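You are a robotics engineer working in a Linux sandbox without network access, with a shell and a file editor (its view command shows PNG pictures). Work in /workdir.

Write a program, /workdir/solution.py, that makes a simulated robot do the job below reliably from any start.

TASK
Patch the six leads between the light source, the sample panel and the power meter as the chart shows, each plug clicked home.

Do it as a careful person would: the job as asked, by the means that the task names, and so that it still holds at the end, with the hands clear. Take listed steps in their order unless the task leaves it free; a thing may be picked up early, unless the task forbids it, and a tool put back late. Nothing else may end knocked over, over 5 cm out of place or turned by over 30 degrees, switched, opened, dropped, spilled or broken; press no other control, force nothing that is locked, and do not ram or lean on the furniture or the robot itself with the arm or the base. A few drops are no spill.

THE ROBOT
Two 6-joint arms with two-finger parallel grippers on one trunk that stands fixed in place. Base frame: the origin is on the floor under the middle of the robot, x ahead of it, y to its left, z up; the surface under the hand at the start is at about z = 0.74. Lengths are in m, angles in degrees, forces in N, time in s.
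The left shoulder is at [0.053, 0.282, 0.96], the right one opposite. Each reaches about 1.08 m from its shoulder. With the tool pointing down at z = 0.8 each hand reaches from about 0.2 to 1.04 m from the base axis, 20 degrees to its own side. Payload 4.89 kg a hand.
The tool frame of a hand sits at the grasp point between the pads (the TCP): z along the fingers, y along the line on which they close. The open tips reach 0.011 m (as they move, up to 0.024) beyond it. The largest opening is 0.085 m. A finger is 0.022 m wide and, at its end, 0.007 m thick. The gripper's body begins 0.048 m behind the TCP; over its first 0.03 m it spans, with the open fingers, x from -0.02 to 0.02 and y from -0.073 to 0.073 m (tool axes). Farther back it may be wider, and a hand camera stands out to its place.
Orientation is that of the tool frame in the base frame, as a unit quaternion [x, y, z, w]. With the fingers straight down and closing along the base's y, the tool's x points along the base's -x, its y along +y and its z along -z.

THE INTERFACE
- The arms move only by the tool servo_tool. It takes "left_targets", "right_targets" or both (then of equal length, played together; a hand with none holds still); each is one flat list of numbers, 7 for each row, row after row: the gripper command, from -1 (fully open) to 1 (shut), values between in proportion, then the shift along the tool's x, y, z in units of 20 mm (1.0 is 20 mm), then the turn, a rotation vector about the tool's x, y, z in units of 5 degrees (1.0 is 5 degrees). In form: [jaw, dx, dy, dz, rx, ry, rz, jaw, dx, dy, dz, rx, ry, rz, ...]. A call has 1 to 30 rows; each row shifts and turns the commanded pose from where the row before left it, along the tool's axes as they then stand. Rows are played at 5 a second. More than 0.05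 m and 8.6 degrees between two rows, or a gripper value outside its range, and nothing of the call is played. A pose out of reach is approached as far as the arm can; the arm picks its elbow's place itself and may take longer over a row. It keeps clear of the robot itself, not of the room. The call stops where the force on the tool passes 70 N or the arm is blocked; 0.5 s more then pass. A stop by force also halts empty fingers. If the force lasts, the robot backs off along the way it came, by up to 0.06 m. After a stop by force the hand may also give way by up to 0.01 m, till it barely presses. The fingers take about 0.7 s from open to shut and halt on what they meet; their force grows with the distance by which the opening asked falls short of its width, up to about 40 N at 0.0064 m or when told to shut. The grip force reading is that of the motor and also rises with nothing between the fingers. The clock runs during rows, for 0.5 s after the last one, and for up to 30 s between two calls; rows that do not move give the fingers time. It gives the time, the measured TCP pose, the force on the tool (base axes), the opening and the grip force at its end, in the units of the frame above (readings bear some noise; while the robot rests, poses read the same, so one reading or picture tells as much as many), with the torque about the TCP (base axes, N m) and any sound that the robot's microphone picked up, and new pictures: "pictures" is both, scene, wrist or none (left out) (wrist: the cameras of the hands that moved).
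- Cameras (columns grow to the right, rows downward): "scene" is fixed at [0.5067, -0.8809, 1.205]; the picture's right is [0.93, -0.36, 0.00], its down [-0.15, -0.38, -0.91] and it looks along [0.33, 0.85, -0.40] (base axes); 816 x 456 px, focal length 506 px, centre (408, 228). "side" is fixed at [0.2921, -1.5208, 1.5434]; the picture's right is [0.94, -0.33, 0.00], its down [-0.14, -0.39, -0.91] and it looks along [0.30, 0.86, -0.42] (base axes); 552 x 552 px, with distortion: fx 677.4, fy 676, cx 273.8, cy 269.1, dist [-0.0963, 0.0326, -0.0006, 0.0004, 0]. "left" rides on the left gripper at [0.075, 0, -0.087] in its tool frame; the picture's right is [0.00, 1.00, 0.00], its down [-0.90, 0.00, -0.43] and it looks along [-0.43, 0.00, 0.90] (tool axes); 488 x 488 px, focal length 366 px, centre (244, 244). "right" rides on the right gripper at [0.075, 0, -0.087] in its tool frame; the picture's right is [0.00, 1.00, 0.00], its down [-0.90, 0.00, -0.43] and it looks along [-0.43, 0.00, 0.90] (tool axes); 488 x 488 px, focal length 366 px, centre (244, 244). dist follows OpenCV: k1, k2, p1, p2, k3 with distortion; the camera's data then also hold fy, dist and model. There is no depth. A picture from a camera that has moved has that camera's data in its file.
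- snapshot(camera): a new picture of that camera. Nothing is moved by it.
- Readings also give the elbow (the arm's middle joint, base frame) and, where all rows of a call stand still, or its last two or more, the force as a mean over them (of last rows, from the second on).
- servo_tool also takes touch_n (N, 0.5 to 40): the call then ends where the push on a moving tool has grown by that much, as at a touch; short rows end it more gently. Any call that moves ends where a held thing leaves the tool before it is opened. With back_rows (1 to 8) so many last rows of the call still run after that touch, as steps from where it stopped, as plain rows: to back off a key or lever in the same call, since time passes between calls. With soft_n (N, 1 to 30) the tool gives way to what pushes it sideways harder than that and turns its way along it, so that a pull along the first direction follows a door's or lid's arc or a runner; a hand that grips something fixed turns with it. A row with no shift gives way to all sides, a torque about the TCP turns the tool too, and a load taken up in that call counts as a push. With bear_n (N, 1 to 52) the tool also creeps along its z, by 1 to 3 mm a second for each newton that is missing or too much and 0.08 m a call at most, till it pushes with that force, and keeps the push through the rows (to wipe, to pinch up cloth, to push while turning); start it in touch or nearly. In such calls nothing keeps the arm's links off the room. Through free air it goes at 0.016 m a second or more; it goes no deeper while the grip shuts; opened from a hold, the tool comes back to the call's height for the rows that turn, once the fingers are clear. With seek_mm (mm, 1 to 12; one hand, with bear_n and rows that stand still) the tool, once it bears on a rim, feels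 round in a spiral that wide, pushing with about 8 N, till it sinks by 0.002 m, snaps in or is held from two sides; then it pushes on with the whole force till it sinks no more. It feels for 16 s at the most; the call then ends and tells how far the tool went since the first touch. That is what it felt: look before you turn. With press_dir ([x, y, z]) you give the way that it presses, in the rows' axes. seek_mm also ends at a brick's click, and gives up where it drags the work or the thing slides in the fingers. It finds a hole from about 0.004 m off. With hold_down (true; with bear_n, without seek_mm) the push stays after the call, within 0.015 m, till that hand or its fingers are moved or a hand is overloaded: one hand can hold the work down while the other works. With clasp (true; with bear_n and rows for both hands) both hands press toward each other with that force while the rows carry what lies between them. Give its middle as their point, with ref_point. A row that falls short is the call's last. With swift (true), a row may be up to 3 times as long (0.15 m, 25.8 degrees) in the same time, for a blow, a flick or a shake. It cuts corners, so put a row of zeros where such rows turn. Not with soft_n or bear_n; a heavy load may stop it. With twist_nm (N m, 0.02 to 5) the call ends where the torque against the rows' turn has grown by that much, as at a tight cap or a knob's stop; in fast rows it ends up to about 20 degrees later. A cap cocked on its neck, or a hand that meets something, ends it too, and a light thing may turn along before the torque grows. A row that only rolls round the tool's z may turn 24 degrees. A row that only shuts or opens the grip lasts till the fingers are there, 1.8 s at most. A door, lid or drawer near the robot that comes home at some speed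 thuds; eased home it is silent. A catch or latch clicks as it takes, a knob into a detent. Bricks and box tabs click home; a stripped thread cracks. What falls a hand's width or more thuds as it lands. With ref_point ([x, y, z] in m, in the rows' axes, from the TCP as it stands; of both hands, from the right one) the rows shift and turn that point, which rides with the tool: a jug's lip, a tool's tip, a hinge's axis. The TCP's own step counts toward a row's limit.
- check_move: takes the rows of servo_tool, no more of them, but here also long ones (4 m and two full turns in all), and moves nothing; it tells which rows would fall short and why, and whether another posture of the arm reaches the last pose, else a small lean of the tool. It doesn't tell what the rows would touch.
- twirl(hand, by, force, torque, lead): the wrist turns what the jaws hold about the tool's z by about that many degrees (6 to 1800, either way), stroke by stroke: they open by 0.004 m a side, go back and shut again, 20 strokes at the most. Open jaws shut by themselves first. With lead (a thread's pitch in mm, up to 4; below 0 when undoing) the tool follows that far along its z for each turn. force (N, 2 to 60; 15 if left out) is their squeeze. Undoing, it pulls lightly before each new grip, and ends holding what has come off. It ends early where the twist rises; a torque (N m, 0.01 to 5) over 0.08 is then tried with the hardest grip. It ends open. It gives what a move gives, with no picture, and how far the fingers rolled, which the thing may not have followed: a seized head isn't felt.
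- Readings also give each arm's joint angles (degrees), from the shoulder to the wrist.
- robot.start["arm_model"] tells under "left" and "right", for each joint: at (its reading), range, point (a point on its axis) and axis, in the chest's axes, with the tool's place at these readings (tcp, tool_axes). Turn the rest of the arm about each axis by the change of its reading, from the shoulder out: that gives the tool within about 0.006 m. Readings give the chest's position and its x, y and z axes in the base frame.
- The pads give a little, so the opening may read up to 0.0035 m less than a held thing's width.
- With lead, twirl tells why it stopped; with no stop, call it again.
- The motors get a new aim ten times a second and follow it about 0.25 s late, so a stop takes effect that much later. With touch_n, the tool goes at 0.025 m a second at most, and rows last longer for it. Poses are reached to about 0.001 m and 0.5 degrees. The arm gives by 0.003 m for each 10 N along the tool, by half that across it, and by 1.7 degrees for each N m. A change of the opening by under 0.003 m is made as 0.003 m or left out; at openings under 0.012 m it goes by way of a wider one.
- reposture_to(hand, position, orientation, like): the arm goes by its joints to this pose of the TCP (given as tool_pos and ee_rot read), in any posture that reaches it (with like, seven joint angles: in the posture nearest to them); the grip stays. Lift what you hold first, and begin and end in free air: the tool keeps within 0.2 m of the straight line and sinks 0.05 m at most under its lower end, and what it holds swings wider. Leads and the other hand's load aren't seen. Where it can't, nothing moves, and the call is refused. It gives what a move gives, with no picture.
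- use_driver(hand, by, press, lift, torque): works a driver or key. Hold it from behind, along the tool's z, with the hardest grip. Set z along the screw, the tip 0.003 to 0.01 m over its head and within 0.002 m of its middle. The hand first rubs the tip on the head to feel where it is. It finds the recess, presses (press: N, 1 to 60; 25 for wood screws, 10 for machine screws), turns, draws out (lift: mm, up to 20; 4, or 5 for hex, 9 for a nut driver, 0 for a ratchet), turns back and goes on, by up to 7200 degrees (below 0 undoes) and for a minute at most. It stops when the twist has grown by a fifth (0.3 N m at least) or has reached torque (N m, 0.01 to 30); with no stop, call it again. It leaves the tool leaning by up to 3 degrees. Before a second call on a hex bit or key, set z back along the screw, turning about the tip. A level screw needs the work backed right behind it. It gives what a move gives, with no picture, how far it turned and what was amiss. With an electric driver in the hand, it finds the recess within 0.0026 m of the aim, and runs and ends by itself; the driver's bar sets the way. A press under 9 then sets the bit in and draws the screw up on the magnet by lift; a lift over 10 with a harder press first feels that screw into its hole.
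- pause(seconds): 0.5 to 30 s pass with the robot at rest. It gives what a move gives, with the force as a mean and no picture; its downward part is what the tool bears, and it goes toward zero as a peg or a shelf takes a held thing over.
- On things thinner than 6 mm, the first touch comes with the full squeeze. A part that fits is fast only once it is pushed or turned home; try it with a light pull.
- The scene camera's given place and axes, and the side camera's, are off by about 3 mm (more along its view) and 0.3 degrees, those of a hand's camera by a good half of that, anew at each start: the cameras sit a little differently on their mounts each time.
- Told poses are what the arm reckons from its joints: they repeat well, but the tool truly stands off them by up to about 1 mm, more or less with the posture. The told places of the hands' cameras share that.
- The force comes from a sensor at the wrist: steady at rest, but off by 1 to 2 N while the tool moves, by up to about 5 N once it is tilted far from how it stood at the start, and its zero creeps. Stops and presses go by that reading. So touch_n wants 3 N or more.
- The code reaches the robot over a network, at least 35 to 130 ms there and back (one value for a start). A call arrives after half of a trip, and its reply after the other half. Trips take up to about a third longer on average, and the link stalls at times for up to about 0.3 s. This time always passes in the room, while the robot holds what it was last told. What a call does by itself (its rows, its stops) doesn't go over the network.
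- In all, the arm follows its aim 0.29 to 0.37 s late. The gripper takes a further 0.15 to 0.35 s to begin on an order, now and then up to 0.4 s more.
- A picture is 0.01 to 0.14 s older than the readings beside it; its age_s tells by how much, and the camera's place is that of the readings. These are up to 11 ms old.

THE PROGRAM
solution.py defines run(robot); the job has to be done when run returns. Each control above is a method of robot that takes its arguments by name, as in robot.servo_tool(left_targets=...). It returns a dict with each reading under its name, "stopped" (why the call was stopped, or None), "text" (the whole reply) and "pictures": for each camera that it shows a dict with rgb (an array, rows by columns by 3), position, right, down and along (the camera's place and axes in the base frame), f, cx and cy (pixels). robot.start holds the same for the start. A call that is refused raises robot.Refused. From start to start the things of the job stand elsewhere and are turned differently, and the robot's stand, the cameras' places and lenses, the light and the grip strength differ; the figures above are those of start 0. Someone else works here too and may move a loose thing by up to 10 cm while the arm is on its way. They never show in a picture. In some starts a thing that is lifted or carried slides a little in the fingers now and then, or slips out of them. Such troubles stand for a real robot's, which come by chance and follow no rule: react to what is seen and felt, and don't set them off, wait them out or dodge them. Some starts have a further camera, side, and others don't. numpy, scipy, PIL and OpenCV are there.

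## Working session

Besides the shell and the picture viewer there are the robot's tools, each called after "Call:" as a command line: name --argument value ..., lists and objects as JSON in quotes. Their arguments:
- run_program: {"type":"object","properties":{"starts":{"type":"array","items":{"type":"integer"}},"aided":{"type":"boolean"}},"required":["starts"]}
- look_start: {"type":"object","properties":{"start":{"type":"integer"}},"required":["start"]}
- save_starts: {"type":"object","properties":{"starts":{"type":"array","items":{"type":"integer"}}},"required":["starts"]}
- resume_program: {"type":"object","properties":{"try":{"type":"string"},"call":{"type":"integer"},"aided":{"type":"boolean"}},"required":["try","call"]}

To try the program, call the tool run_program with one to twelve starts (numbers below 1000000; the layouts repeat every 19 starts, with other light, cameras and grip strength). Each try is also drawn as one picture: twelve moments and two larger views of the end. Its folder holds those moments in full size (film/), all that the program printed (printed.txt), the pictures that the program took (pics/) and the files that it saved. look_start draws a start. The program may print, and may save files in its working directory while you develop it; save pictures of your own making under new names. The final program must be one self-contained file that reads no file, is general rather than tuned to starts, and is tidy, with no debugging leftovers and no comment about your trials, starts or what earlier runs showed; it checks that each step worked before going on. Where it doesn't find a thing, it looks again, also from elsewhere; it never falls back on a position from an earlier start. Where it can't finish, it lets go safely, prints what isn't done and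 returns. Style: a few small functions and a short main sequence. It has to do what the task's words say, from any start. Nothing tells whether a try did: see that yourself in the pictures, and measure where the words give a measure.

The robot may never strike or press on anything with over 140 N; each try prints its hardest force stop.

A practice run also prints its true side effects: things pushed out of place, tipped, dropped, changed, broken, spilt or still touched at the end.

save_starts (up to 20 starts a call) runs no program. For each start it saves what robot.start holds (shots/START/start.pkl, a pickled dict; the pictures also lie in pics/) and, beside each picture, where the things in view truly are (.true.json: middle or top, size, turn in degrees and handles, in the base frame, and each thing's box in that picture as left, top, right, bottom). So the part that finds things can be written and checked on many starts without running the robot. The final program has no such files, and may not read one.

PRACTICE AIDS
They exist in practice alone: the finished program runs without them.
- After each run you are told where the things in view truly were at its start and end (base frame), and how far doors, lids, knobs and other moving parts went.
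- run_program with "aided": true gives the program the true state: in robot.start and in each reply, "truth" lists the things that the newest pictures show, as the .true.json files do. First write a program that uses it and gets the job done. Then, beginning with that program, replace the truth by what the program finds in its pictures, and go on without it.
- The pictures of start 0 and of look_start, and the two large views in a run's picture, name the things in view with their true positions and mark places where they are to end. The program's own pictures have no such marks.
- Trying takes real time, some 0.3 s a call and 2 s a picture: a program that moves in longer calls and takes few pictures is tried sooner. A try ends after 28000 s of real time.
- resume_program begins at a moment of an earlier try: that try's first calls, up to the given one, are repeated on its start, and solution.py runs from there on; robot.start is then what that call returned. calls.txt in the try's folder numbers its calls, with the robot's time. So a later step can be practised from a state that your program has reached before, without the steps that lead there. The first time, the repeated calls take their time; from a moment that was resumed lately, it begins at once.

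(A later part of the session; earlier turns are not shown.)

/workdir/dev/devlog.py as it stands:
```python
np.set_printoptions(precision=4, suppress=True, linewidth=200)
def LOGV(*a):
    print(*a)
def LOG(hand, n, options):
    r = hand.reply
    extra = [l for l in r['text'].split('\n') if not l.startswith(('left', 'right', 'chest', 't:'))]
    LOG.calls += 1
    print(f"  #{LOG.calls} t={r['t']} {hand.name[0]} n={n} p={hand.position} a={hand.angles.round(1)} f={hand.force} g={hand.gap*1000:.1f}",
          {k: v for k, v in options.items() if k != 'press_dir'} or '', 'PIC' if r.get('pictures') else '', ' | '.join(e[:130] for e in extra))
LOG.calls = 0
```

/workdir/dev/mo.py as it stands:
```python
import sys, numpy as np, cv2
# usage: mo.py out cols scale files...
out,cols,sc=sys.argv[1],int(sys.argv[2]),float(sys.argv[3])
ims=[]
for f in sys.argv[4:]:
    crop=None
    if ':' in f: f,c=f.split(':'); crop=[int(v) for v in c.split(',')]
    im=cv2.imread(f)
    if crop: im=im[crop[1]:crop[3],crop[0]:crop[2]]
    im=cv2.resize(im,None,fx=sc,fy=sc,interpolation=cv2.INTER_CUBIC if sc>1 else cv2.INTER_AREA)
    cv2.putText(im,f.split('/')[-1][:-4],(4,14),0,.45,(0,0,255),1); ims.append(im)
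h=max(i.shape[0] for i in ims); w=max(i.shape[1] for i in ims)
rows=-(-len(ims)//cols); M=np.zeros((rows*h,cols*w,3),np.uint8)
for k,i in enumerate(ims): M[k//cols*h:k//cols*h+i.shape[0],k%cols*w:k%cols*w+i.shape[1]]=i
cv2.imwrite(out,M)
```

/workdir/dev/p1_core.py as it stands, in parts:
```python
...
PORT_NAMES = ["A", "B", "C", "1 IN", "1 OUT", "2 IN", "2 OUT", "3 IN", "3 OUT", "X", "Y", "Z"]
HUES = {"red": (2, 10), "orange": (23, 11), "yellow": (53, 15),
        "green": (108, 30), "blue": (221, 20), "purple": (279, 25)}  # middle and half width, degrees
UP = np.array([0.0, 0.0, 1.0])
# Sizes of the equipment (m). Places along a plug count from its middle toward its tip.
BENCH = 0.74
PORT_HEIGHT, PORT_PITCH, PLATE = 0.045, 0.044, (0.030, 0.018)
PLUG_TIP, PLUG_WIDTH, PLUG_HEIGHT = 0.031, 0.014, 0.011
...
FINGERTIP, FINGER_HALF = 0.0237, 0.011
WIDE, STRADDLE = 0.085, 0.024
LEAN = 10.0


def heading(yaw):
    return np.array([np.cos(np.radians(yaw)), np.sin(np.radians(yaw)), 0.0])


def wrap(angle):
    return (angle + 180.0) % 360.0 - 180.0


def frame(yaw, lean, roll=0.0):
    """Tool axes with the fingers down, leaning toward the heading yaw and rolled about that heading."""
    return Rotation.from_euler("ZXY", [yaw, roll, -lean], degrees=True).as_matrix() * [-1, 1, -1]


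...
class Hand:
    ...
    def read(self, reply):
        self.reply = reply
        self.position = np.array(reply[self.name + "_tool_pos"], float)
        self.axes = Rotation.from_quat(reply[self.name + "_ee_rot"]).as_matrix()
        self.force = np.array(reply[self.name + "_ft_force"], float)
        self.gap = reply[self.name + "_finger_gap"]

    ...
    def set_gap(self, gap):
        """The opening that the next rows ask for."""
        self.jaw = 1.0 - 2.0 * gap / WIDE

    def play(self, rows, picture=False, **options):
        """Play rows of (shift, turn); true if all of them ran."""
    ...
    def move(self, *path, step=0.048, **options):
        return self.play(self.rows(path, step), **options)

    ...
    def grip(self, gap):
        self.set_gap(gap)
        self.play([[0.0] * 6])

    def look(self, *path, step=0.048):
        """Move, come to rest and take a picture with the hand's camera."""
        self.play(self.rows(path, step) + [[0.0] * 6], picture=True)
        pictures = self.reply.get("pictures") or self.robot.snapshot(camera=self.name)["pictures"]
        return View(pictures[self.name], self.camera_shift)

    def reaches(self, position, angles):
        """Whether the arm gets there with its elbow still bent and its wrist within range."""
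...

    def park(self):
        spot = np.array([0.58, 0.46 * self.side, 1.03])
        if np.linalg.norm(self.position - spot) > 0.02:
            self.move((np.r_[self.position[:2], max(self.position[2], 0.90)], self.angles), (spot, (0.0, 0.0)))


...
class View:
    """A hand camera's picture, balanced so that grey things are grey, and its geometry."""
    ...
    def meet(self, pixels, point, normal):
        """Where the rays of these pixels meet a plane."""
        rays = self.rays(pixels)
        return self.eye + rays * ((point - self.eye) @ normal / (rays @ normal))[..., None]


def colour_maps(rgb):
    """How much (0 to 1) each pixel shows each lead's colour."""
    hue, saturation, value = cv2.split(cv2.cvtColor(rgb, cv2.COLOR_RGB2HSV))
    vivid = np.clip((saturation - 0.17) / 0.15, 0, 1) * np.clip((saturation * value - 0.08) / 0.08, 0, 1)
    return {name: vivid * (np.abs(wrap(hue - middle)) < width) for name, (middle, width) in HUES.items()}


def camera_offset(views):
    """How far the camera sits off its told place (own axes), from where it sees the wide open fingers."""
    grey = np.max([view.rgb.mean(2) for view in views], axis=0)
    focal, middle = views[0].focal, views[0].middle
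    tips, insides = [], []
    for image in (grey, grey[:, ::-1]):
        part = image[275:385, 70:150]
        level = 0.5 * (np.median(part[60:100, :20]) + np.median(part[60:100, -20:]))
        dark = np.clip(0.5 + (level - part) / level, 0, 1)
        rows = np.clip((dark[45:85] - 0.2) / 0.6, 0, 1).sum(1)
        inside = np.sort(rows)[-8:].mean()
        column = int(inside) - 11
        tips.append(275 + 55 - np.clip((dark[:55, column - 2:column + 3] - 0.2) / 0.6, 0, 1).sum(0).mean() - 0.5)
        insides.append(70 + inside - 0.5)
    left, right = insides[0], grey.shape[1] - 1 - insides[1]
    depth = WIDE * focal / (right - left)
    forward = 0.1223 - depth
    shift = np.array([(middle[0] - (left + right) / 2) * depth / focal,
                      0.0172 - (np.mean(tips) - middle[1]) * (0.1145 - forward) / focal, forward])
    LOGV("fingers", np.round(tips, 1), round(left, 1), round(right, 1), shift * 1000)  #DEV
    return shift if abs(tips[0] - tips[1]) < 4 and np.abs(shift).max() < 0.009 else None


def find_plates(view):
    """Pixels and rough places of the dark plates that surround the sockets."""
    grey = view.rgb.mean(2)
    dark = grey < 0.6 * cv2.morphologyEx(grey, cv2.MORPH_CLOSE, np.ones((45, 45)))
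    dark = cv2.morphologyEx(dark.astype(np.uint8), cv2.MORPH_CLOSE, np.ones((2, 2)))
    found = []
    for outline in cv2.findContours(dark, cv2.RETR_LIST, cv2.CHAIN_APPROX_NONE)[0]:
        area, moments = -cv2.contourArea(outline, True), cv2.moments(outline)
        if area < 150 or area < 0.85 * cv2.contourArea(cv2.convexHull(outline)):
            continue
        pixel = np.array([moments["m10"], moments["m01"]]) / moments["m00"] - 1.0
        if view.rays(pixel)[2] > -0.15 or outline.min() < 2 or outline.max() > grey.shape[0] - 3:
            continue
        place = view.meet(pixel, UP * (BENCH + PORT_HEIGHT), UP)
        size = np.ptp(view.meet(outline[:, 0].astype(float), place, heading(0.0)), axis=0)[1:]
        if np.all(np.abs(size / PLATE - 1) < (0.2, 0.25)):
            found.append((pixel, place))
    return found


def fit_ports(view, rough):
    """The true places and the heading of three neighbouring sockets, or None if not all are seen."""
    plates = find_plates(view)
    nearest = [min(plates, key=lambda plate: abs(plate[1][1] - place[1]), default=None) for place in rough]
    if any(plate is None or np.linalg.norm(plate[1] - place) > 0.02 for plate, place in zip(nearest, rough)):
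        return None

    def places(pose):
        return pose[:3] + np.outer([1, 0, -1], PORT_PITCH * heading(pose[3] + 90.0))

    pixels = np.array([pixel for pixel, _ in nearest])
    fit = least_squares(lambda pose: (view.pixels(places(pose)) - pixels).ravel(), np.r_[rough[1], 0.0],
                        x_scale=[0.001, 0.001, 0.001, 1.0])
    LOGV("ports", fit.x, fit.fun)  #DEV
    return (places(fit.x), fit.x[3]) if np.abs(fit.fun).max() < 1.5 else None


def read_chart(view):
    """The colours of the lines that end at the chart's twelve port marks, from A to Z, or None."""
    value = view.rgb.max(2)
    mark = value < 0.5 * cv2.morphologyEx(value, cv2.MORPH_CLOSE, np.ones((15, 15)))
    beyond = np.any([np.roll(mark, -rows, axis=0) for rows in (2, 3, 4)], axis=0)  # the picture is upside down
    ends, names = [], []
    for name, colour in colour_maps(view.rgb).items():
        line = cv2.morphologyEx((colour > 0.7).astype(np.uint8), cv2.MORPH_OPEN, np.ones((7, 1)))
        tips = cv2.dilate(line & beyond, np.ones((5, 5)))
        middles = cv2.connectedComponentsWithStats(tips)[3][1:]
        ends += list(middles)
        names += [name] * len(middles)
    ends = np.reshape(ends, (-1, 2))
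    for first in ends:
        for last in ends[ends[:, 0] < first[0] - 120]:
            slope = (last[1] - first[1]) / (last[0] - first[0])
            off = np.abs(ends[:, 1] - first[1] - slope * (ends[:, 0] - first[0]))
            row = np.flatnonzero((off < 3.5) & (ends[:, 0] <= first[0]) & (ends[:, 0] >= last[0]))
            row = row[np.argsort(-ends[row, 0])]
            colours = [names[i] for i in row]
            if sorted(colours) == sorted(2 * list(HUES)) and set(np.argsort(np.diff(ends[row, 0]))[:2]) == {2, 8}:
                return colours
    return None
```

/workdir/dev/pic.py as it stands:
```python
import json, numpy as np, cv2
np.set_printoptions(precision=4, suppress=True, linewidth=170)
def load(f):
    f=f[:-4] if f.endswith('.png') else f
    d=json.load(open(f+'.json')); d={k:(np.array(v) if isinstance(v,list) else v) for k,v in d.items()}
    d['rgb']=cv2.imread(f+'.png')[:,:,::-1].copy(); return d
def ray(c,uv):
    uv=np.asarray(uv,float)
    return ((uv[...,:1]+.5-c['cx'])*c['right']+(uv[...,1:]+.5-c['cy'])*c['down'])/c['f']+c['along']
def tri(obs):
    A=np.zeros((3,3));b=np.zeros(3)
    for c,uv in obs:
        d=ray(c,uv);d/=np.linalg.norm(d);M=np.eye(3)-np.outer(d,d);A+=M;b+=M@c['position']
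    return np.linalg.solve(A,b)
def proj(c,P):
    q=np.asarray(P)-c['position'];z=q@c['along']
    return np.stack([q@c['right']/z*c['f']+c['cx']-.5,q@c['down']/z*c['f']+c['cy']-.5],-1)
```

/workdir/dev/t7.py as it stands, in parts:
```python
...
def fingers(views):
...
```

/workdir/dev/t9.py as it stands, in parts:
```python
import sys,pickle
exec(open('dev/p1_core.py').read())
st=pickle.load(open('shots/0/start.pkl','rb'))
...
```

```bash
cd /workdir && python3 - <<'EOF'
s=open('dev/p1_core.py').read()
a=s.index('def camera_offset(views):'); b=s.index('def find_plates(view):')
new='''def falling_edge(profile):
    """Where a run of brightness values drops most steeply."""
    drop = np.maximum(-np.diff(np.minimum(profile, 0.85)), 1e-6)
    peak = int(np.argmax(np.convolve(drop, np.ones(3), "same")))
    near = np.arange(max(peak - 2, 0), min(peak + 3, len(drop)))
    return near @ drop[near] / drop[near].sum() + 0.5


def calibrate(hand, views):
    """Correct the told place of the hand's camera by where its last views show the wide open fingers."""
    grey, view = np.max([view.rgb.mean(2) for view in views], axis=0), views[-1]
    tips, insides = [], []
    for image in (grey, grey[:, ::-1]):
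        column = int(140 - falling_edge(image[330:352, 140:95:-1].mean(0)))
        tips.append(280 + falling_edge(image[280:318, column - 18:column - 10].mean(1)))
        insides.append(140 - falling_edge(image[int(tips[-1]) + 38:int(tips[-1]) + 47, 140:95:-1].mean(0)))
    left, right = insides[0], grey.shape[1] - 1 - insides[1]
    depth = WIDE * view.focal / (right - left)
    slopes = (np.array([(left + right) / 2, np.mean(tips)]) - view.middle) / view.focal
    seen = np.r_[slopes * [depth, depth - 0.009], depth]
    shift = view.axes @ (hand.position + hand.axes @ FINGER_MARK - view.eye) - seen
    LOGV("fingers", np.round(tips, 1), round(left, 1), round(right, 1), shift * 1000)  #DEV
    if abs(tips[0] - tips[1]) < 2.5 and np.abs(shift).max() < 0.010:
        hand.camera_shift = hand.camera_shift + shift
        for view in views:
            view.eye = view.eye + shift @ view.axes


'''
s=s[:a]+new+s[b:]
s=s.replace('''WIDE, STRADDLE = 0.085, 0.024
''','''FINGER_MARK = np.array([0.0064, 0.0, 0.0169])  # the middle of the open fingers' outline, in tool axes
WIDE, STRADDLE = 0.085, 0.024
''')
open('dev/p1_core.py','w').write(s)
EOF
cat > dev/p2_plugs.py <<'EOF'


@dataclass
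class Plug:
    colour: str
    place: np.ndarray
    yaw: float
    score: float
    crossed: float  # how much of the housing lies under other cables

    def points(self, along, across):
        """A grid of points (mm from the plug's middle) on the level of its axis."""
        along, across = (grid.reshape(-1, 1) / 1000 for grid in np.meshgrid(along, across))
        return self.place + along * heading(self.yaw) + across * heading(self.yaw + 90.0)


class BenchMap:
    """The part of the bench around a spot as if seen from straight above, in cells of 1 mm."""

    # Patches of a plug and its surroundings: span along, span across (mm), layer, weight.
    PATTERN = [((-10, 18), (0, 6), "colour", 1.0), ((-10, 18), (8, 12), "colour", -0.5),
               ((20, 30), (0, 5), "dark", 0.4), ((20, 30), (0, 5), "colour", -0.2),
               ((-28, -12), (0, 2), "dark", 0.4), ((-18, -12), (0, 5), "colour", -0.15),
               ((-28, -18), (6, 8), "dark", -0.3), ((36, 40), (0, 3), "dark", -0.2),
               ((-40, -34), (0, 1), "colour", 0.15)]

    def __init__(self, view, low, high):
        self.corner = np.r_[low, BENCH + PLUG_HEIGHT / 2]
        x, y = np.meshgrid(*(np.arange(a, b, 0.001) for a, b in zip(low, high)), indexing="ij")
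        pixels = view.pixels(np.dstack([x, y, np.full_like(x, self.corner[2])])).astype(np.float32)
        rgb = cv2.remap(view.rgb, pixels, None, cv2.INTER_LINEAR, borderValue=(0.8, 0.8, 0.8))
        self.colours = colour_maps(rgb)
        self.vivid = np.max(list(self.colours.values()), axis=0)
        value = rgb.max(2)
        ground = cv2.morphologyEx(value, cv2.MORPH_CLOSE, np.ones((27, 27)))
        self.dark = cv2.GaussianBlur(np.clip((0.7 - value / ground) / 0.25, 0, 1) * (1 - self.vivid), (0, 0), 1.2)

    def mean(self, layer, points):
        return map_coordinates(layer, (points - self.corner)[:, :2].T * 1000, order=1).mean()

    def match(self, plug, colour):
        """How well the map shows a plug at this pose."""
        total = 0.0
        for along, across, layer, weight in self.PATTERN:
            side = np.linspace(*across, 3)
            points = plug.points(np.linspace(*along, 8), np.r_[side, -side])
            total += weight * self.mean(self.dark if layer == "dark" else colour, points)
        return total

    def fit(self, name, colour, cell):
        def plug_at(pose):
            return Plug(name, self.corner + np.r_[pose[:2], 0] / 1000, wrap(3 * pose[2]), 0.0, 0.0)

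        def misfit(pose):
            return -self.match(plug_at(pose), colour)

        rough = min((np.r_[cell - 4 * heading(yaw)[:2], yaw / 3] for yaw in range(0, 360, 10)), key=misfit)
        turned = np.r_[rough[:2] + 8 * heading(3 * rough[2])[:2], rough[2] + 60]
        best = min((minimize(misfit, pose, method="Nelder-Mead",
                             options={"initial_simplex": pose + 3 * np.eye(4, 3), "xatol": 0.15, "fatol": 0.002})
                    for pose in (rough, turned)), key=lambda result: result.fun)
        plug = plug_at(best.x)
        plug.score = -best.fun
        top = plug.points(np.arange(-9, 18), [-2, 0, 2])
        plug.crossed = self.mean(self.vivid - self.colours[name], top)
        return plug

    def plugs(self, name):
        """The plugs of one colour, the clearest first."""
        colour = cv2.GaussianBlur(self.colours[name], (0, 0), 1.2)
        solid = cv2.GaussianBlur(colour, (0, 0), 6.0)
        found = []
        for _ in range(6):
            cell = np.array(np.unravel_index(np.argmax(solid), solid.shape))
            if solid.max() < 0.42:
                break
            plug = self.fit(name, colour, cell)
            cv2.circle(solid, (int(cell[1]), int(cell[0])), 13, 0.0, -1)
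            if plug.score > 0.9 and all(np.linalg.norm(plug.place - other.place) > 0.012 for other in found):
                found.append(plug)
        return sorted(found, key=lambda plug: -plug.score)
EOF
cat > dev/t10.py <<'EOF'
import sys, glob, pickle, json, time
sys.path.insert(0,'dev')
from pic import load
exec(open('dev/p1_core.py').read()); exec(open('dev/p2_plugs.py').read()); exec(open('dev/devlog.py').read())
def truth(s):
    T={}
    for f in glob.glob(f'shots/{s}/pics/*.true.json'):
        for x in json.load(open(f))['things']:
            if 'plug' in x['name']: T[tuple(x['centre'])]=(x['name'].split()[0],np.array(x['centre']),wrap(x['yaw']+90))
    return list(T.values())
E=[]
for s in (1,3,4,6,7,9,13,17):
    d=f'runs/009_start{s}/pics/'
    face=0.855 if s in(1,3,7,9) else .905
    for n in ('005_left','000_left','000_right'):
        t=time.time()
        v=View(load(d+n),np.zeros(3))
        M=BenchMap(v,(face-.34,-.65),(face-.003,.45))
        out=[]
        for c in HUES:
            for p in M.plugs(c):
                tt=[x for x in truth(s) if x[0]==c]
                if tt:
                    x=min(tt,key=lambda x:np.linalg.norm(x[1]-p.place)); e=(p.place-x[1])[:2]*1e3; a=wrap(p.yaw-x[2])
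                    out.append(f'{c[0]}:{p.score:.2f}'+(f'x{p.crossed:.2f}' if p.crossed>.02 else '')+(f'!({e[0]:.0f},{e[1]:.0f},{a:.0f})' if np.abs(e).max()>5 or abs(a)>5 else '')); E.append([*e,a])
                else: out.append(f'{c[0]}:{p.score:.2f}'+(f'x{p.crossed:.2f}' if p.crossed>.02 else ''))
        print(s,n,len(out),' '.join(out),f'{time.time()-t:.1f}s')
E=np.array(E); print(np.median(np.abs(E),0))
EOF
python3 dev/t10.py
```

```text
1 005_left 12 r:1.64 r:1.62 o:1.54 o:1.53 y:1.64 y:1.60 g:1.66 g:1.66 b:1.62 b:1.31 p:1.63 p:1.61 2.6s
1 000_left 6 r:1.50 r:1.49 o:0.99!(5,-3,9) y:1.52 y:1.48 p:1.46 1.8s
1 000_right 10 r:1.51 r:1.49 o:1.40!(2,6,-0) o:1.39!(1,5,2) y:1.58 y:1.22 g:1.60 g:1.56 b:1.58 b:1.54 2.5s
3 005_left 10 r:1.62 r:1.59 o:1.13 y:1.63 y:1.59 g:1.63 g:1.41 b:1.53 p:1.61 p:1.61 2.5s
3 000_left 4 r:1.41 y:1.53 y:1.52 p:1.08!(-2,-9,17) 1.1s
3 000_right 9 r:1.52 o:1.40 o:1.40 g:1.55 g:1.55 b:1.58 b:1.56 p:1.23 p:1.09!(-3,2,-8) 2.2s
4 005_left 12 r:1.62 r:1.61 o:1.49 o:1.45 y:1.66 y:1.63 g:1.58 g:1.51 b:1.62 b:1.61 p:1.62 p:1.61 2.8s
4 000_left 3 r:1.55 r:1.06 y:1.59 0.7s
4 000_right 9 r:1.30!(-6,4,-5) o:1.33!(-5,1,3) o:1.30!(-5,1,4) y:1.30 g:1.45 g:1.31 b:1.43 b:1.41 p:1.08!(-0,-0,-5) 2.2s
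6 005_left 10 r:1.50!(-5,-3,1) r:1.49!(-6,-3,1) o:1.55 o:1.54!(-6,-1,-0) y:1.59 y:1.59 g:1.65!(-5,-3,-0) g:1.52!(-5,-2,-0) p:1.59!(-6,-2,1) p:1.30!(-7,-3,-1) 2.3s
6 000_left 2 y:1.38 y:1.16 0.6s
6 000_right 11 r:1.41 r:1.40 o:1.37 o:1.36 y:1.50 y:1.43 g:1.50 g:1.50 b:1.51 b:1.50 p:1.39 3.0s
7 005_left 12 r:1.65 r:1.62 o:1.56 o:1.52 y:1.66 y:0.99 g:1.65 g:1.64 b:1.66 b:1.65 p:1.65 p:1.63 2.6s
7 000_left 5 r:1.43 r:1.38 y:1.52 y:1.51 p:1.33 1.4s
7 000_right 7 r:1.29!(-6,-0,-0) o:1.38!(-9,2,3) o:1.38!(-9,1,3) g:1.52!(-6,1,-1) g:1.51!(-6,2,-0) b:1.54 b:1.54 1.7s
9 005_left 8 r:1.54 r:1.51 y:1.60 y:1.59 g:1.62 g:1.60 p:1.58 p:1.58 1.9s
9 000_left 9 r:1.36 r:1.33 y:1.45 y:1.04 y:0.93!(3,39,-168) g:1.50 g:0.95!(5,3,14) p:1.48 p:1.48 1.8s
9 000_right 11 r:1.37 r:1.28 o:1.37 o:1.36 y:1.53 y:1.52 g:1.46 g:1.45 b:1.55 b:1.54 p:1.42 2.9s
13 005_left 12 r:1.58 r:1.51 o:1.44 o:1.42 y:1.59 y:1.58 g:1.62 g:1.61 b:1.62 b:1.60 p:1.51 p:1.50 2.8s
13 000_left 4 r:1.47 r:1.44 y:1.25 p:1.44 1.0s
13 000_right 11 r:1.35!(5,-1,10) r:0.96!(-4,-9,64) o:1.37 o:1.33 y:1.50 y:1.48 g:1.53 g:1.48 b:1.55 b:1.50 p:1.10 2.8s
17 005_left 10 r:1.54 r:1.37 o:1.46 o:1.33 y:1.55 y:1.52 g:1.01 b:1.60 p:1.48 p:1.46 2.2s
17 000_left 3 r:0.96!(3,-4,-12) y:1.38 y:1.36 1.0s
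17 000_right 11 r:1.55 r:1.30 o:1.37 o:1.37 y:1.53 y:1.45 g:1.51 g:1.47 b:1.57 b:1.54 p:1.44 2.6s
[1.826  1.292  0.7033]
```

```bash
cd /workdir && python3 - <<'EOF'
s=open('dev/p1_core.py').read()
a=s.index('def fit_ports(view, rough):'); b=s.index('def read_chart(view):')
new='''def find_sockets(view):
    """Places of the sockets that a view shows in runs of three; their spacing gives the distance."""
    def places(pose):
        return pose[:3] + np.outer([1, 0, -1], PORT_PITCH * heading(pose[3] + 90.0))

    plates, found = sorted(find_plates(view), key=lambda plate: -plate[1][1]), []
    for run in zip(plates, plates[1:], plates[2:]):
        pixels, rough = (np.array(values) for values in zip(*run))
        fit = least_squares(lambda pose: (view.pixels(places(pose)) - pixels).ravel(), np.r_[rough[1], 0.0],
                            x_scale=[0.001, 0.001, 0.001, 1.0])
        if np.abs(fit.fun).max() < 1.0 and np.linalg.norm(fit.x[:3] - rough[1]) < 0.02:
            found += list(places(fit.x))
    return found


'''
s=s[:a]+new+s[b:]
s=s.replace('''    def park(self):
        spot = np.array([0.58, 0.46 * self.side, 1.03])
''','''    def park(self):
        spot = np.array([0.58, 0.50 * self.side - 0.08, 1.03])
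''')
open('dev/p1_core.py','w').write(s)

s=open('dev/p2_plugs.py').read()
s=s.replace('''        self.corner = np.r_[low''','''        self.view, self.corner = view, np.r_[low''').replace("np.r_[low, BENCH + PLUG_HEIGHT / 2]","view, np.r_[low, BENCH + PLUG_HEIGHT / 2]")
s=s.replace('''            if plug.score > 0.9 and all(np.linalg.norm(plug.place - other.place) > 0.012 for other in found):
''','''            whole = np.abs(self.view.pixels(plug.points([-28, 28], [0])) - self.view.middle).max() < self.view.middle[0]
            if whole and plug.score > 0.9 and all(np.linalg.norm(plug.place - other.place) > 0.012 for other in found):
''')
s+='''

@dataclass
class Hold:
    """How a plug sits in the fingers: its middle in tool axes, and the lean of the tool that makes it level."""
    middle: np.ndarray
    lean: float

    def point(self, along, above=0.0):
        return self.middle + frame(0.0, self.lean).T @ [along, 0.0, above]

    def pose(self, tip, yaw):
        """The tool's pose that puts the plug's tip there, level and pointing along yaw."""
        return tip - frame(yaw, self.lean) @ self.point(PLUG_TIP), (yaw, self.lean)

    @property
    def reach(self):
        """How far the plug's middle lies ahead of the fingertips' middle."""
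        return (frame(0.0, self.lean) @ (self.middle - [0.0, 0.0, FINGERTIP]))[0]


def measure_hold(hand, view, colour, expected):
    """The hold as the picture shows it (boot end, boot base, front of the housing), or None without a plug."""
    def pixel(hold, *mark):
        return view.pixels(hand.position + hand.axes @ hold.point(*mark))

    def hold_at(change):
        return Hold(expected.middle + frame(0.0, expected.lean).T @ [change[0], 0.0, change[1]], expected.lean + change[2])

    column = int(round(pixel(expected, 0.0)[0]))
    coloured = colour_maps(view.rgb[:, column - 3:column + 4])[colour].mean(1) > 0.5
    runs = (np.flatnonzero(np.diff(np.r_[0, coloured, 0])) - 0.5).reshape(-1, 2)
    housings = [k for k, (first, last) in enumerate(runs) if k and 225 < first < 330 and 30 < last - first < 90]
    if not housings:
        LOGV("no hold", runs.tolist())  #DEV
        return None
    rows = np.r_[runs[housings[0] - 1, 1], runs[housings[0]]]
    marks = [(-0.031, 0.0015), (-0.011, 0.004), (0.019, 0.0055)]
    spread = np.array([0.002, 0.0012, 4.0])
    fit = least_squares(lambda change: np.r_[[pixel(hold_at(change * spread), *mark)[1] for mark in marks] - rows, change],
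                        np.zeros(3))
    LOGV("hold", colour, rows, fit.x * spread * [1e3, 1e3, 1], fit.fun[:3])  #DEV
    return hold_at(fit.x * spread) if np.abs(fit.fun[:3]).max() < 6 else None
'''
open('dev/p2_plugs.py','w').write(s)
EOF
cat > dev/p3_job.py <<'EOF'


# ---------------------------------------------------------------- the station

@dataclass
class Port:
    name: str
    places: dict  # as each hand sees it
    yaw: float = 0.0
    colour: str = ""
    patched: bool = False
    failures: int = 0

    @property
    def place(self):
        return np.mean(list(self.places.values()), axis=0)

    def ahead(self, hand, distance):
        """The point this far in front of the socket."""
        seen = self.places.get(hand.name, self.place)
        return np.r_[seen[:2], BENCH + PORT_HEIGHT] - distance * heading(self.yaw)


def group_sockets(seen):
    """The twelve ports from left to right, from each hand's sightings; None unless they make up the three boxes."""
    sideways = np.sort([place[1] for places in seen.values() for place in places])[::-1]
    groups = np.split(sideways, np.flatnonzero(np.diff(sideways) < -PORT_PITCH / 2) + 1)
    if len(groups) != len(PORT_NAMES):
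        return None
    ports = []
    for name, group in zip(PORT_NAMES, groups):
        near = {hand: [place for place in places if group[-1] <= place[1] <= group[0]] for hand, places in seen.items()}
        ports.append(Port(name, {hand: np.median(places, axis=0) for hand, places in near.items() if places}))
    for box in (ports[:3], ports[3:9], ports[9:]):
        row = box[0].place - box[-1].place
        if abs(np.linalg.norm(row) - PORT_PITCH * (len(box) - 1)) > 0.01:
            return None
        for port in box:
            port.yaw = np.degrees(np.arctan2(-row[0], row[1]))
    return ports


def find_ports(hands):
    """Look along the fronts of the boxes with both hands, from other distances too if need be."""
    seen = {hand.name: [] for hand in hands}
    for forward in (0.76, 0.81, 0.70):
        for hand, other in (hands, hands[::-1]):
            other.park()
            hand.set_gap(WIDE)
            views = [hand.look((np.array([forward, hand.side * y - 0.08, 0.93]), (0.0, 35.0))) for y in (0.34, 0.19, 0.04)]
            calibrate(hand, views)
            seen[hand.name] += [place for view in views for place in find_sockets(view)]
        ports = group_sockets(seen)
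        if ports:
            LOGV(*(f"{port.name} {port.yaw:.1f} {port.places}\n" for port in ports))  #DEV
            return ports
    raise Stuck("the twelve sockets were not found")


def assign_colours(hand, ports):
    middle = np.mean([port.place for port in ports], axis=0)
    for back, aside, lean in ((0.13, 0.03, 65), (0.17, -0.06, 62), (0.17, 0.12, 62), (0.09, 0.0, 68), (0.22, 0.03, 70)):
        colours = read_chart(hand.look((np.array([middle[0] - back, middle[1] + aside, 1.0]), (0.0, lean))))
        if colours:
            for port, colour in zip(ports, colours):
                port.colour = colour
            return
    raise Stuck("the chart could not be read")


class Station:
    """The ports, and what was last seen of the loose plugs in front of them."""

    def __init__(self, ports):
        self.ports = ports
        self.face = min(port.place[0] for port in ports)
        self.middle = np.mean([port.place[1] for port in ports])
        self.plugs, self.maps = [], []

    def open_ports(self, colour=None):
        return [port for port in self.ports if not port.patched and colour in (None, port.colour)]

    def loose_plugs(self, bench, colour):
        """The map's plugs of this colour, without those that sit in a port."""
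        seated = [bench.view.meet(bench.view.pixels(port.place - 0.02 * heading(port.yaw)), bench.corner, UP)
                  for port in self.ports if port.patched and port.colour == colour]
        return [plug for plug in bench.plugs(colour) if all(np.linalg.norm(plug.place - spot) > 0.015 for spot in seated)]

    def survey(self, hand):
        """Find the loose plugs from above; look from further places as long as some are missing."""
        self.plugs, self.maps = [], []
        hand.set_gap(WIDE)
        for back, aside, roll in ((0.19, 0.0, 0), (0.19, 0.0, -22), (0.19, 0.0, 22), (0.28, 0.1 * hand.side, 0)):
            spot = np.array([self.face - back, self.middle + aside, 1.11])
            while not hand.reaches(spot, (0.0, 0.0, roll)):
                spot[1] += 0.02 * hand.side
            roll += np.degrees(np.arctan2(self.middle + aside - spot[1], 0.45))
            view = hand.look((spot, (0.0, 0.0, roll)))
            self.maps.append(BenchMap(view, (self.face - 0.36, self.middle - 0.55), (self.face - 0.003, self.middle + 0.55)))
            for colour in HUES:
                known = [plug for plug in self.plugs if plug.colour == colour]
                wanted = len(self.open_ports(colour)) - len(known)
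                if wanted:
                    self.plugs += [plug for plug in self.loose_plugs(self.maps[-1], colour)
                                   if all(np.linalg.norm(plug.place - other.place) > 0.015 for other in known)][:wanted]
            if len(self.plugs) == len(self.open_ports()):
                break
        LOGV("survey", *(f"{p.colour[0]}({p.place[0]:.3f},{p.place[1]:.3f},{p.yaw:.0f},{p.score:.1f},{p.crossed:.2f})" for p in self.plugs))  #DEV

    def has_room(self, plug, others):
        """Whether the gripper fits around this plug beside the boxes, the seated plugs and other loose ones."""
        position, angles = above(plug, 0.0)
        points = position + GRIPPER @ frame(*angles).T
        hit = (points[:, 0] > self.face - 0.003) & (points[:, 2] < BENCH + BOX_HEIGHT)
        for port in self.ports:
            if port.patched:
                offset = points - port.place
                hit |= (offset[:, 0] > -0.055) & (np.abs(offset[:, 1]) < 0.013) & (offset[:, 2] < 0.009)
        fingers = plug.points([-11, -4, 4, 11], [-18, -13, 13, 18])
        bodies = [point for other in others for point in other.points(np.arange(-20, 27, 5), [0])]
        return not hit.any() and all(np.linalg.norm(fingers - point, axis=1).min() > 0.008 for point in bodies)

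    def others(self, plug):
        return [other for other in self.plugs if other.colour != plug.colour
                or np.linalg.norm(other.place - plug.place) > 0.012]

    def free_spot(self, plug, hands):
        """A clear place near the plug's present one where all these hands can take it."""
        best, others = (np.inf, plug), self.others(plug)
        for back in np.arange(0.10, 0.215, 0.02):
            for aside in np.arange(-0.3, 0.31, 0.02):
                for yaw in (plug.yaw, plug.yaw / 2, 0.0):
                    spot = Plug(plug.colour, np.array([self.face - back, self.middle + aside, plug.place[2]]), yaw, 0, 0)
                    patch = spot.points(np.arange(-35, 36, 4), np.arange(-22, 23, 4))
                    cost = (4 * max(bench.mean(bench.vivid, patch) for bench in self.maps)
                            + np.linalg.norm(spot.place - plug.place) + abs(yaw - plug.yaw) / 2000
                            + sum(np.linalg.norm(spot.place - other.place) < 0.06 for other in others))
                    if cost < best[0] and all(hand.reaches(*above(spot, HOVER)) for hand in hands) and self.has_room(spot, others):
                        best = (cost, spot)
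        return best[1]


# ---------------------------------------------------------------- handling plugs

def above(plug, height, along=0.0, lean=LEAN):
    """The pose with the fingers astride a lying plug and their lowest edge this high over the bench."""
    axes = frame(plug.yaw, lean)
    tips = np.r_[plug.place[:2], BENCH + height + FINGER_HALF * np.sin(np.radians(lean))] + along * heading(plug.yaw)
    return tips - FINGERTIP * axes[:, 2], (plug.yaw, lean)


def lowest_edge(hand):
    return (hand.position + hand.axes @ [FINGER_HALF, 0.0, FINGERTIP])[2] - BENCH


def let_go(hand):
    hand.grip(STRADDLE)
    hand.shift(0.07 * UP)


def close_look(hand, station, plug):
    """The plug as seen from just above it, with the map around it; no plug if it has been moved."""
    hand.set_gap(STRADDLE)
    view = hand.look(above(plug, HOVER + 0.06), above(plug, HOVER))
    bench = BenchMap(view, plug.place[:2] - 0.08, np.minimum(plug.place[:2] + 0.08, [station.face, np.inf]))
    same = [seen for seen in station.loose_plugs(bench, plug.colour)
            if np.linalg.norm(seen.place - plug.place) < 0.015 and abs(wrap(seen.yaw - plug.yaw)) < 20]
    LOGV("close", *(f"({p.place[0]:.4f},{p.place[1]:.4f},{p.yaw:.1f},{p.score:.2f},{p.crossed:.2f})" for p in same))  #DEV
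    return (same[0] if same else None), bench


def comb(hand, plug, bench):
    """Come down where no cable crosses the plug and push the crossing ones off its other end."""
    def cables(along):
        return bench.mean(bench.vivid, plug.points(np.arange(-13, 14) + along, [-19, -16, -13, -10, 10, 13, 16, 19]))

    start = min((-44, -36, -28, -20, 20, 28, 36, 44), key=lambda along: cables(along) + abs(along) / 4000) / 1000
    LOGV("comb", start)  #DEV
    hand.move(above(plug, 0.02, start, 0.0))
    hand.move(above(plug, 0.001, start, 0.0), touch_n=4)
    hand.move(above(plug, 0.001, -np.sign(start) * 0.032, 0.0), step=0.01)
    hand.move(above(plug, 0.004, -np.sign(start) * 0.025, 0.0), above(plug, HOVER))


def drag_clear(hand, station, plug):
    """Pull a plug away from the boxes with a fingertip on its housing."""
    angles = (0.0, 20.0)
    top = plug.place + 0.004 * heading(plug.yaw) + [0.002, 0.0, PLUG_HEIGHT / 2]
    touch = top - frame(*angles) @ [FINGER_HALF, 0.0, FINGERTIP]
    hand.set_gap(0.006)
    hand.move((touch + [-0.01, 0.0, 0.09], angles), (touch + 0.012 * UP, angles))
    hand.move((touch - 0.006 * UP, angles), touch_n=3)
    distance = np.clip(plug.place[0] - station.face + 0.095, 0.03, 0.07)
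    hand.move((hand.position - 0.001 * UP, angles), (hand.position - [distance, 0.0, 0.001], angles), step=0.008)
    hand.shift(0.08 * UP)


def pick(hand, plug):
    """Take the plug by the sides of its housing; how it sits in the fingers, or None."""
    hand.move(above(plug, 0.018))
    hand.move(above(plug, -0.003), touch_n=4)
    LOGV("touch", lowest_edge(hand) * 1000)  #DEV
    if lowest_edge(hand) < 0.006:
        hand.move(above(plug, 0.0035))
        hand.grip(0.0)
        if abs(hand.gap - PLUG_WIDTH) < 0.0016:
            return Hold((plug.place - hand.position) @ hand.axes * [1, 0, 1], hand.angles[1])
    LOGV("pick failed")  #DEV
    let_go(hand)
    return None


def lift_clear(hand, station):
    """The first pose of a carry: above the seated plugs and away from the boxes."""
    return np.array([min(hand.position[0], station.face - 0.07), hand.position[1], BENCH + 0.095]), hand.angles


def lay_down(hand, station, hold, spot):
    tip = spot.place + PLUG_TIP * heading(spot.yaw)
    hand.move(lift_clear(hand, station), hold.pose(tip + 0.065 * UP, spot.yaw), hold.pose(tip + 0.012 * UP, spot.yaw), step=CARRY_STEP)
    hand.move(hold.pose(tip - 0.003 * UP, spot.yaw), touch_n=3)
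    let_go(hand)


def push(hand, port, force, **options):
    """Press the held plug into the port; whether its latch was heard."""
    hand.play([[0.0] * 6] * 5, bear_n=force, press_dir=(heading(port.yaw) @ hand.axes).tolist(), **options)
    return "snap" in str(hand.reply.get("heard"))


def insert(hand, station, hold, port):
    """Carry the held plug to its port and click it home; lay it down again if that fails."""
    waiting = port.ahead(hand, 0.03) + 0.02 * UP
    path = [lift_clear(hand, station), hold.pose(waiting - 0.02 * heading(port.yaw), port.yaw)]
    for seek in (4, 7, 7):
        seen = measure_hold(hand, hand.look(*path, hold.pose(waiting, port.yaw), step=CARRY_STEP), port.colour, hold)
        if not seen or not -0.006 < seen.reach < 0.014 or not 2 < seen.lean < 28:
            break
        hold = seen
        hand.move(hold.pose(port.ahead(hand, 0.012), port.yaw), hold.pose(port.ahead(hand, 0.003), port.yaw), step=0.012)
        port.patched = push(hand, port, 26, seek_mm=seek)
        depth = (hand.position + hand.axes @ hold.point(PLUG_TIP) - port.ahead(hand, 0.0)) @ heading(port.yaw)
        LOGV("pushed", port.name, port.patched, (hand.position + hand.axes @ hold.point(PLUG_TIP) - port.ahead(hand, 0.0)) * 1000)  #DEV
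        if not port.patched and depth > 0.004:
            port.patched = push(hand, port, 42)
        if port.patched:
            let_go(hand)
            return
        path = [(hand.position - 0.025 * heading(port.yaw), hand.angles)]
    port.failures += 1
    if hand.gap > 0.002:
        lying = Plug(port.colour, np.r_[hand.position[:2], BENCH + PLUG_HEIGHT / 2], port.yaw, 0, 0)
        lay_down(hand, station, hold, station.free_spot(lying, [hand]))


# ---------------------------------------------------------------- the job

def serves(hand, port):
    return hand.reaches(port.place + [-0.02, 0.0, 0.03], (port.yaw, LEAN))


def choose(station, hands, active):
    """The next plug, its port and the hand to take it: those next to the boxes first, and nothing gets buried."""
    def direct(plug, port):
        return any(hand.reaches(*above(plug, HOVER)) and serves(hand, port) for hand in hands)

    options = []
    for plug in station.plugs:
        others, ports = station.others(plug), station.open_ports(plug.colour)
        for port in ports:
            buried = sum(other.place[0] > station.face - 0.11 and abs(other.place[1] - port.place[1]) < 0.05 for other in others)
            relays = sum(not direct(other, rest) for other in others if other.colour == plug.colour
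                         for rest in ports if rest is not port)
            for hand in hands:
                if hand.reaches(*above(plug, HOVER)) and port.failures < 8:
                    cost = (station.face - plug.place[0] + 0.05 * abs(plug.place[1] - port.place[1]) + 0.15 * buried
                            + 0.06 * (relays + (not serves(hand, port))) + 0.05 * port.failures
                            + 0.04 * (plug.crossed > CROSSED) + 0.01 * (hand is not active))
                    options.append((cost, plug, port, hand))
    if not options:
        raise Stuck("no further plug can be found, reached and pushed home")
    return min(options, key=lambda option: option[0])[1:]


def work_on(station, plug, port, hand, other):
    """One step toward patching this port: clear the plug, hand it on or plug it in."""
    LOGV("JOB", plug.colour, port.name, hand.name)  #DEV
    other.park()
    if not station.has_room(plug, []):
        LOGV("drag")  #DEV
        drag_clear(hand, station, plug)
        return
    plug, bench = close_look(hand, station, plug)
    if plug and plug.crossed > CROSSED:
        comb(hand, plug, bench)
        plug, bench = close_look(hand, station, plug)
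    hold = plug and pick(hand, plug)
    if not hold:
        port.failures += 1
        if plug:
            comb(hand, plug, bench)
    elif serves(hand, port):
        insert(hand, station, hold, port)
    else:
        LOGV("relay")  #DEV
        lay_down(hand, station, hold, station.free_spot(plug, [hand, other]))


def patch_all(station, hands):
    hand = hands[1]
    for _ in range(40):
        if not station.open_ports():
            return
        station.survey(hand)
        plug, port, hand = choose(station, hands, hand)
        work_on(station, plug, port, hand, hands[hand is hands[0]])


def run(robot):
    hands, ports = [Hand(robot, "left"), Hand(robot, "right")], []
    try:
        ports = find_ports(hands)
        assign_colours(hands[1], ports)
        patch_all(Station(ports), hands)
    except (Stuck, robot.Refused) as trouble:
        print("Stopped:", trouble)
    for hand in hands:
        hand.park()
    missing = [port.name for port in ports if not port.patched] if ports else PORT_NAMES
    print("Not patched: " + ", ".join(missing) if missing else "All six leads are patched.")
EOF
python3 - <<'EOF'
s=open('/workdir/dev/p1_core.py').read()
s=s.replace('''LEAN = 10.0
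''','''LEAN, HOVER, CARRY_STEP = 10.0, 0.07, 0.03
CROSSED = 0.03
# Its outline astride a plug: height over the fingertips, reach ahead, reach behind and half width.
OUTLINE = np.array([(0.0, 0.011, 0.011, 0.020), (0.042, 0.013, 0.013, 0.037), (0.055, 0.020, 0.020, 0.048),
                    (0.095, 0.037, 0.037, 0.069), (0.107, 0.037, 0.037, 0.069)])
GRIPPER = np.array([(x, y, FINGERTIP - height) for height in np.arange(0.0, 0.107, 0.005)
                    for ahead, behind, half in [[np.interp(height, OUTLINE[:, 0], size) for size in OUTLINE.T[1:]]]
                    for x in np.linspace(-ahead, behind, 3) for y in np.linspace(-half, half, 9)]
                   + [(x, y, FINGERTIP - 0.108) for x in (-0.056, 0.1) for y in (-0.025, 0.025)])


class Stuck(Exception):
    """The job cannot be carried on."""
''')
s=s.replace('BENCH = 0.74\n','BENCH, BOX_HEIGHT = 0.74, 0.112\n')
open('/workdir/dev/p1_core.py','w').write(s)
EOF
cat > dev/devlog.py <<'EOF'


np.set_printoptions(precision=4, suppress=True, linewidth=200)
_LOGFILE = open('log.txt', 'w')
def LOGV(*a):
    print(*a, file=_LOGFILE, flush=True)
def LOG(hand, n, options):
    r = hand.reply
    extra = [l for l in r['text'].split('\n') if not l.startswith(('left', 'right', 'chest', 't:'))]
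    LOG.calls += 1
    LOGV(f"  #{LOG.calls} t={r['t']} {hand.name[0]} n={n} p={hand.position} a={hand.angles.round(1)} f={hand.force} g={hand.gap*1000:.1f}",
          {k: v for k, v in options.items() if k != 'press_dir'} or '', 'PIC' if r.get('pictures') else '',
          ' | '.join(e.replace('the force on the tool changed by as much as was asked; the commanded pose now lies on the row\'s line, as far along as the tool got','TOUCH')[:260] for e in extra), r.get('heard') or '')
LOG.calls = 0
EOF
cat > dev/build.sh <<'EOF'
cd /workdir && cat dev/p1_core.py dev/p2_plugs.py dev/p3_job.py dev/devlog.py > solution.py && python3 -c "compile(open('solution.py').read(),'s','exec')"
EOF
sh dev/build.sh; grep -n "self.view, self.corner" solution.py
cat > dev/t11.py <<'EOF'
import sys, glob, pickle, json, time, os
sys.path.insert(0,'/workdir/dev')
from pic import load
os.chdir('/tmp'); exec(open('/workdir/solution.py').read()); os.chdir('/workdir')
def LOGV(*a): print(*a)
class R: pass
st=pickle.load(open('shots/0/start.pkl','rb')); R.start=st
h=Hand(R,'right')
for n in ('007','008','009','033'):
    p=load(f'runs/003_start0/pics/{n}_right'); v=View(p,np.zeros(3))
    v0=View(st['pictures']['right'],np.zeros(3)); h.read(st)
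    C=v0.axes@h.axes; e=(v0.eye-h.position)@h.axes
    h.camera_shift=np.zeros(3); calibrate(h,[v0])
    h.axes=v.axes.T@C; h.position=v.eye-h.axes@e
    v=View(p,h.camera_shift)
    ex=Hold(np.array([0,0,FINGERTIP])+frame(0,10).T@[0,0,0.0016],10.0)
    m=measure_hold(h,v,'orange',ex); print(m, m.reach, m.point(PLUG_TIP))
print(frame(0,0,20)[:,2])
EOF
python3 dev/t11.py
```

```text
283:        self.view, self.corner = view, view, np.r_[low, BENCH + PLUG_HEIGHT / 2]
fingers [301.2 301.1] 111.2 368.8 [ 2.6119 -0.0224  3.1832]
hold orange [226.5 280.5 332.5] [-4.9744 -1.7682  9.361 ] [ 0.7738 -1.3705  1.2354]
Hold(middle=array([0.0049, 0.    , 0.023 ]), lean=np.float64(19.361016429431572)) -0.004880752108510855 [-0.0243  0.      0.0333]
fingers [301.2 301.1] 111.2 368.8 [ 2.6119 -0.0224  3.1832]
hold orange [224.5 280.5 332.5] [-5.3077 -1.5775  8.7122] [ 1.2817 -2.1509  1.4793]
Hold(middle=array([0.0052, 0.    , 0.0228]), lean=np.float64(18.71219013201469)) -0.0052498418686840985 [-0.0241  0.      0.0327]
fingers [301.2 301.1] 111.2 368.8 [ 2.6119 -0.0224  3.1832]
hold orange [221.5 277.5 332.5] [-5.6545 -1.8487  7.2883] [ 0.8783 -1.3968  1.1909]
Hold(middle=array([0.0056, 0.    , 0.023 ]), lean=np.float64(17.288342708689356)) -0.0055772561396808425 [-0.024   0.      0.0322]
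fingers [301.2 301.1] 111.2 368.8 [ 2.6119 -0.0224  3.1832]
hold orange [222.5 277.5 331.5] [-5.7166 -1.9886  8.2756] [ 0.7372 -1.2143  1.1876]
Hold(middle=array([0.0057, 0.    , 0.0231]), lean=np.float64(18.275640004598465)) -0.005601114027116004 [-0.0237  0.      0.0328]
[-0.      0.342  -0.9397]
```

```bash
cd /workdir && sed -i 's/self.view, self.corner = view, view, np.r_/self.view, self.corner = view, np.r_/' dev/p2_plugs.py && sh dev/build.sh && cat >> dev/t11.py <<'EOF'
for m in [(-0.031, 0.0015), (-0.011, 0.004),(-0.011,-0.0055),(-0.011,0.0055), (0.019, 0.0055),(0.031,0.0045)]:
    print(m, v.pixels(h.position+h.axes@ex.point(*m)))
v=View(load('runs/003_start0/pics/008_right'),np.zeros(3))
for r in list(range(210,230))+list(range(270,286))+list(range(324,348)): print(r, v.rgb[r,237:244].mean(0).round(2), colour_maps(v.rgb[r:r+1,237:244])['orange'].mean().round(2))
EOF
python3 dev/t11.py | tail -66; python3 dev/mo.py dev/a.png 3 5 runs/003_start0/pics/{007,008,033}_right.png:195,195,285,360
```

```text
(-0.031, 0.0015) [239.5655 233.5129]
(-0.011, 0.004) [239.9422 288.9955]
(-0.011, -0.0055) [240.1468 270.2306]
(-0.011, 0.0055) [239.9074 292.1841]
(0.019, 0.0055) [240.4445 352.1409]
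(0.031, 0.0045) [240.6376 369.7756]
210 [1.18 0.65 0.36] 0.93
211 [1.17 0.64 0.36] 0.93
212 [1.17 0.65 0.36] 0.92
213 [1.17 0.65 0.36] 0.92
214 [1.17 0.65 0.36] 0.92
215 [1.16 0.65 0.36] 0.93
216 [1.13 0.61 0.31] 1.0
217 [1.07 0.54 0.24] 1.0
218 [1.04 0.51 0.22] 1.0
219 [1.03 0.51 0.22] 1.0
220 [1.01 0.5  0.22] 1.0
221 [0.96 0.48 0.22] 1.0
222 [0.87 0.45 0.24] 1.0
223 [0.65 0.35 0.2 ] 0.96
224 [0.38 0.2  0.12] 0.79
225 [0.24 0.16 0.13] 0.48
226 [0.22 0.18 0.18] 0.0
227 [0.27 0.25 0.24] 0.0
228 [0.28 0.27 0.27] 0.0
229 [0.27 0.27 0.27] 0.0
270 [0.27 0.26 0.26] 0.0
271 [0.27 0.26 0.26] 0.0
272 [0.27 0.26 0.26] 0.0
273 [0.27 0.27 0.26] 0.0
274 [0.28 0.27 0.26] 0.0
275 [0.27 0.26 0.26] 0.0
276 [0.28 0.27 0.26] 0.0
277 [0.27 0.26 0.25] 0.0
278 [0.26 0.26 0.25] 0.0
279 [0.27 0.25 0.24] 0.0
280 [0.29 0.24 0.21] 0.04
281 [0.39 0.25 0.18] 1.0
282 [0.67 0.39 0.26] 1.0
283 [0.97 0.57 0.38] 1.0
284 [1.05 0.58 0.37] 1.0
285 [1.04 0.57 0.35] 1.0
324 [1.16 0.66 0.42] 1.0
325 [1.18 0.66 0.41] 1.0
326 [1.22 0.68 0.42] 1.0
327 [1.24 0.69 0.43] 1.0
328 [1.26 0.7  0.43] 1.0
329 [1.26 0.73 0.48] 1.0
330 [1.15 0.72 0.52] 1.0
331 [0.73 0.48 0.36] 1.0
332 [0.52 0.42 0.36] 0.91
333 [0.47 0.44 0.41] 0.0
334 [0.47 0.45 0.43] 0.0
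335 [0.46 0.45 0.43] 0.0
336 [0.46 0.45 0.42] 0.0
337 [0.46 0.45 0.43] 0.0
338 [0.46 0.45 0.44] 0.0
339 [0.47 0.46 0.44] 0.0
340 [0.47 0.46 0.44] 0.0
341 [0.47 0.46 0.44] 0.0
342 [0.48 0.46 0.46] 0.0
343 [0.62 0.59 0.62] 0.0
344 [0.84 0.79 0.87] 0.0
345 [0.89 0.82 0.93] 0.0
346 [0.9  0.82 0.96] 0.0
347 [0.89 0.8  0.95] 0.0
```

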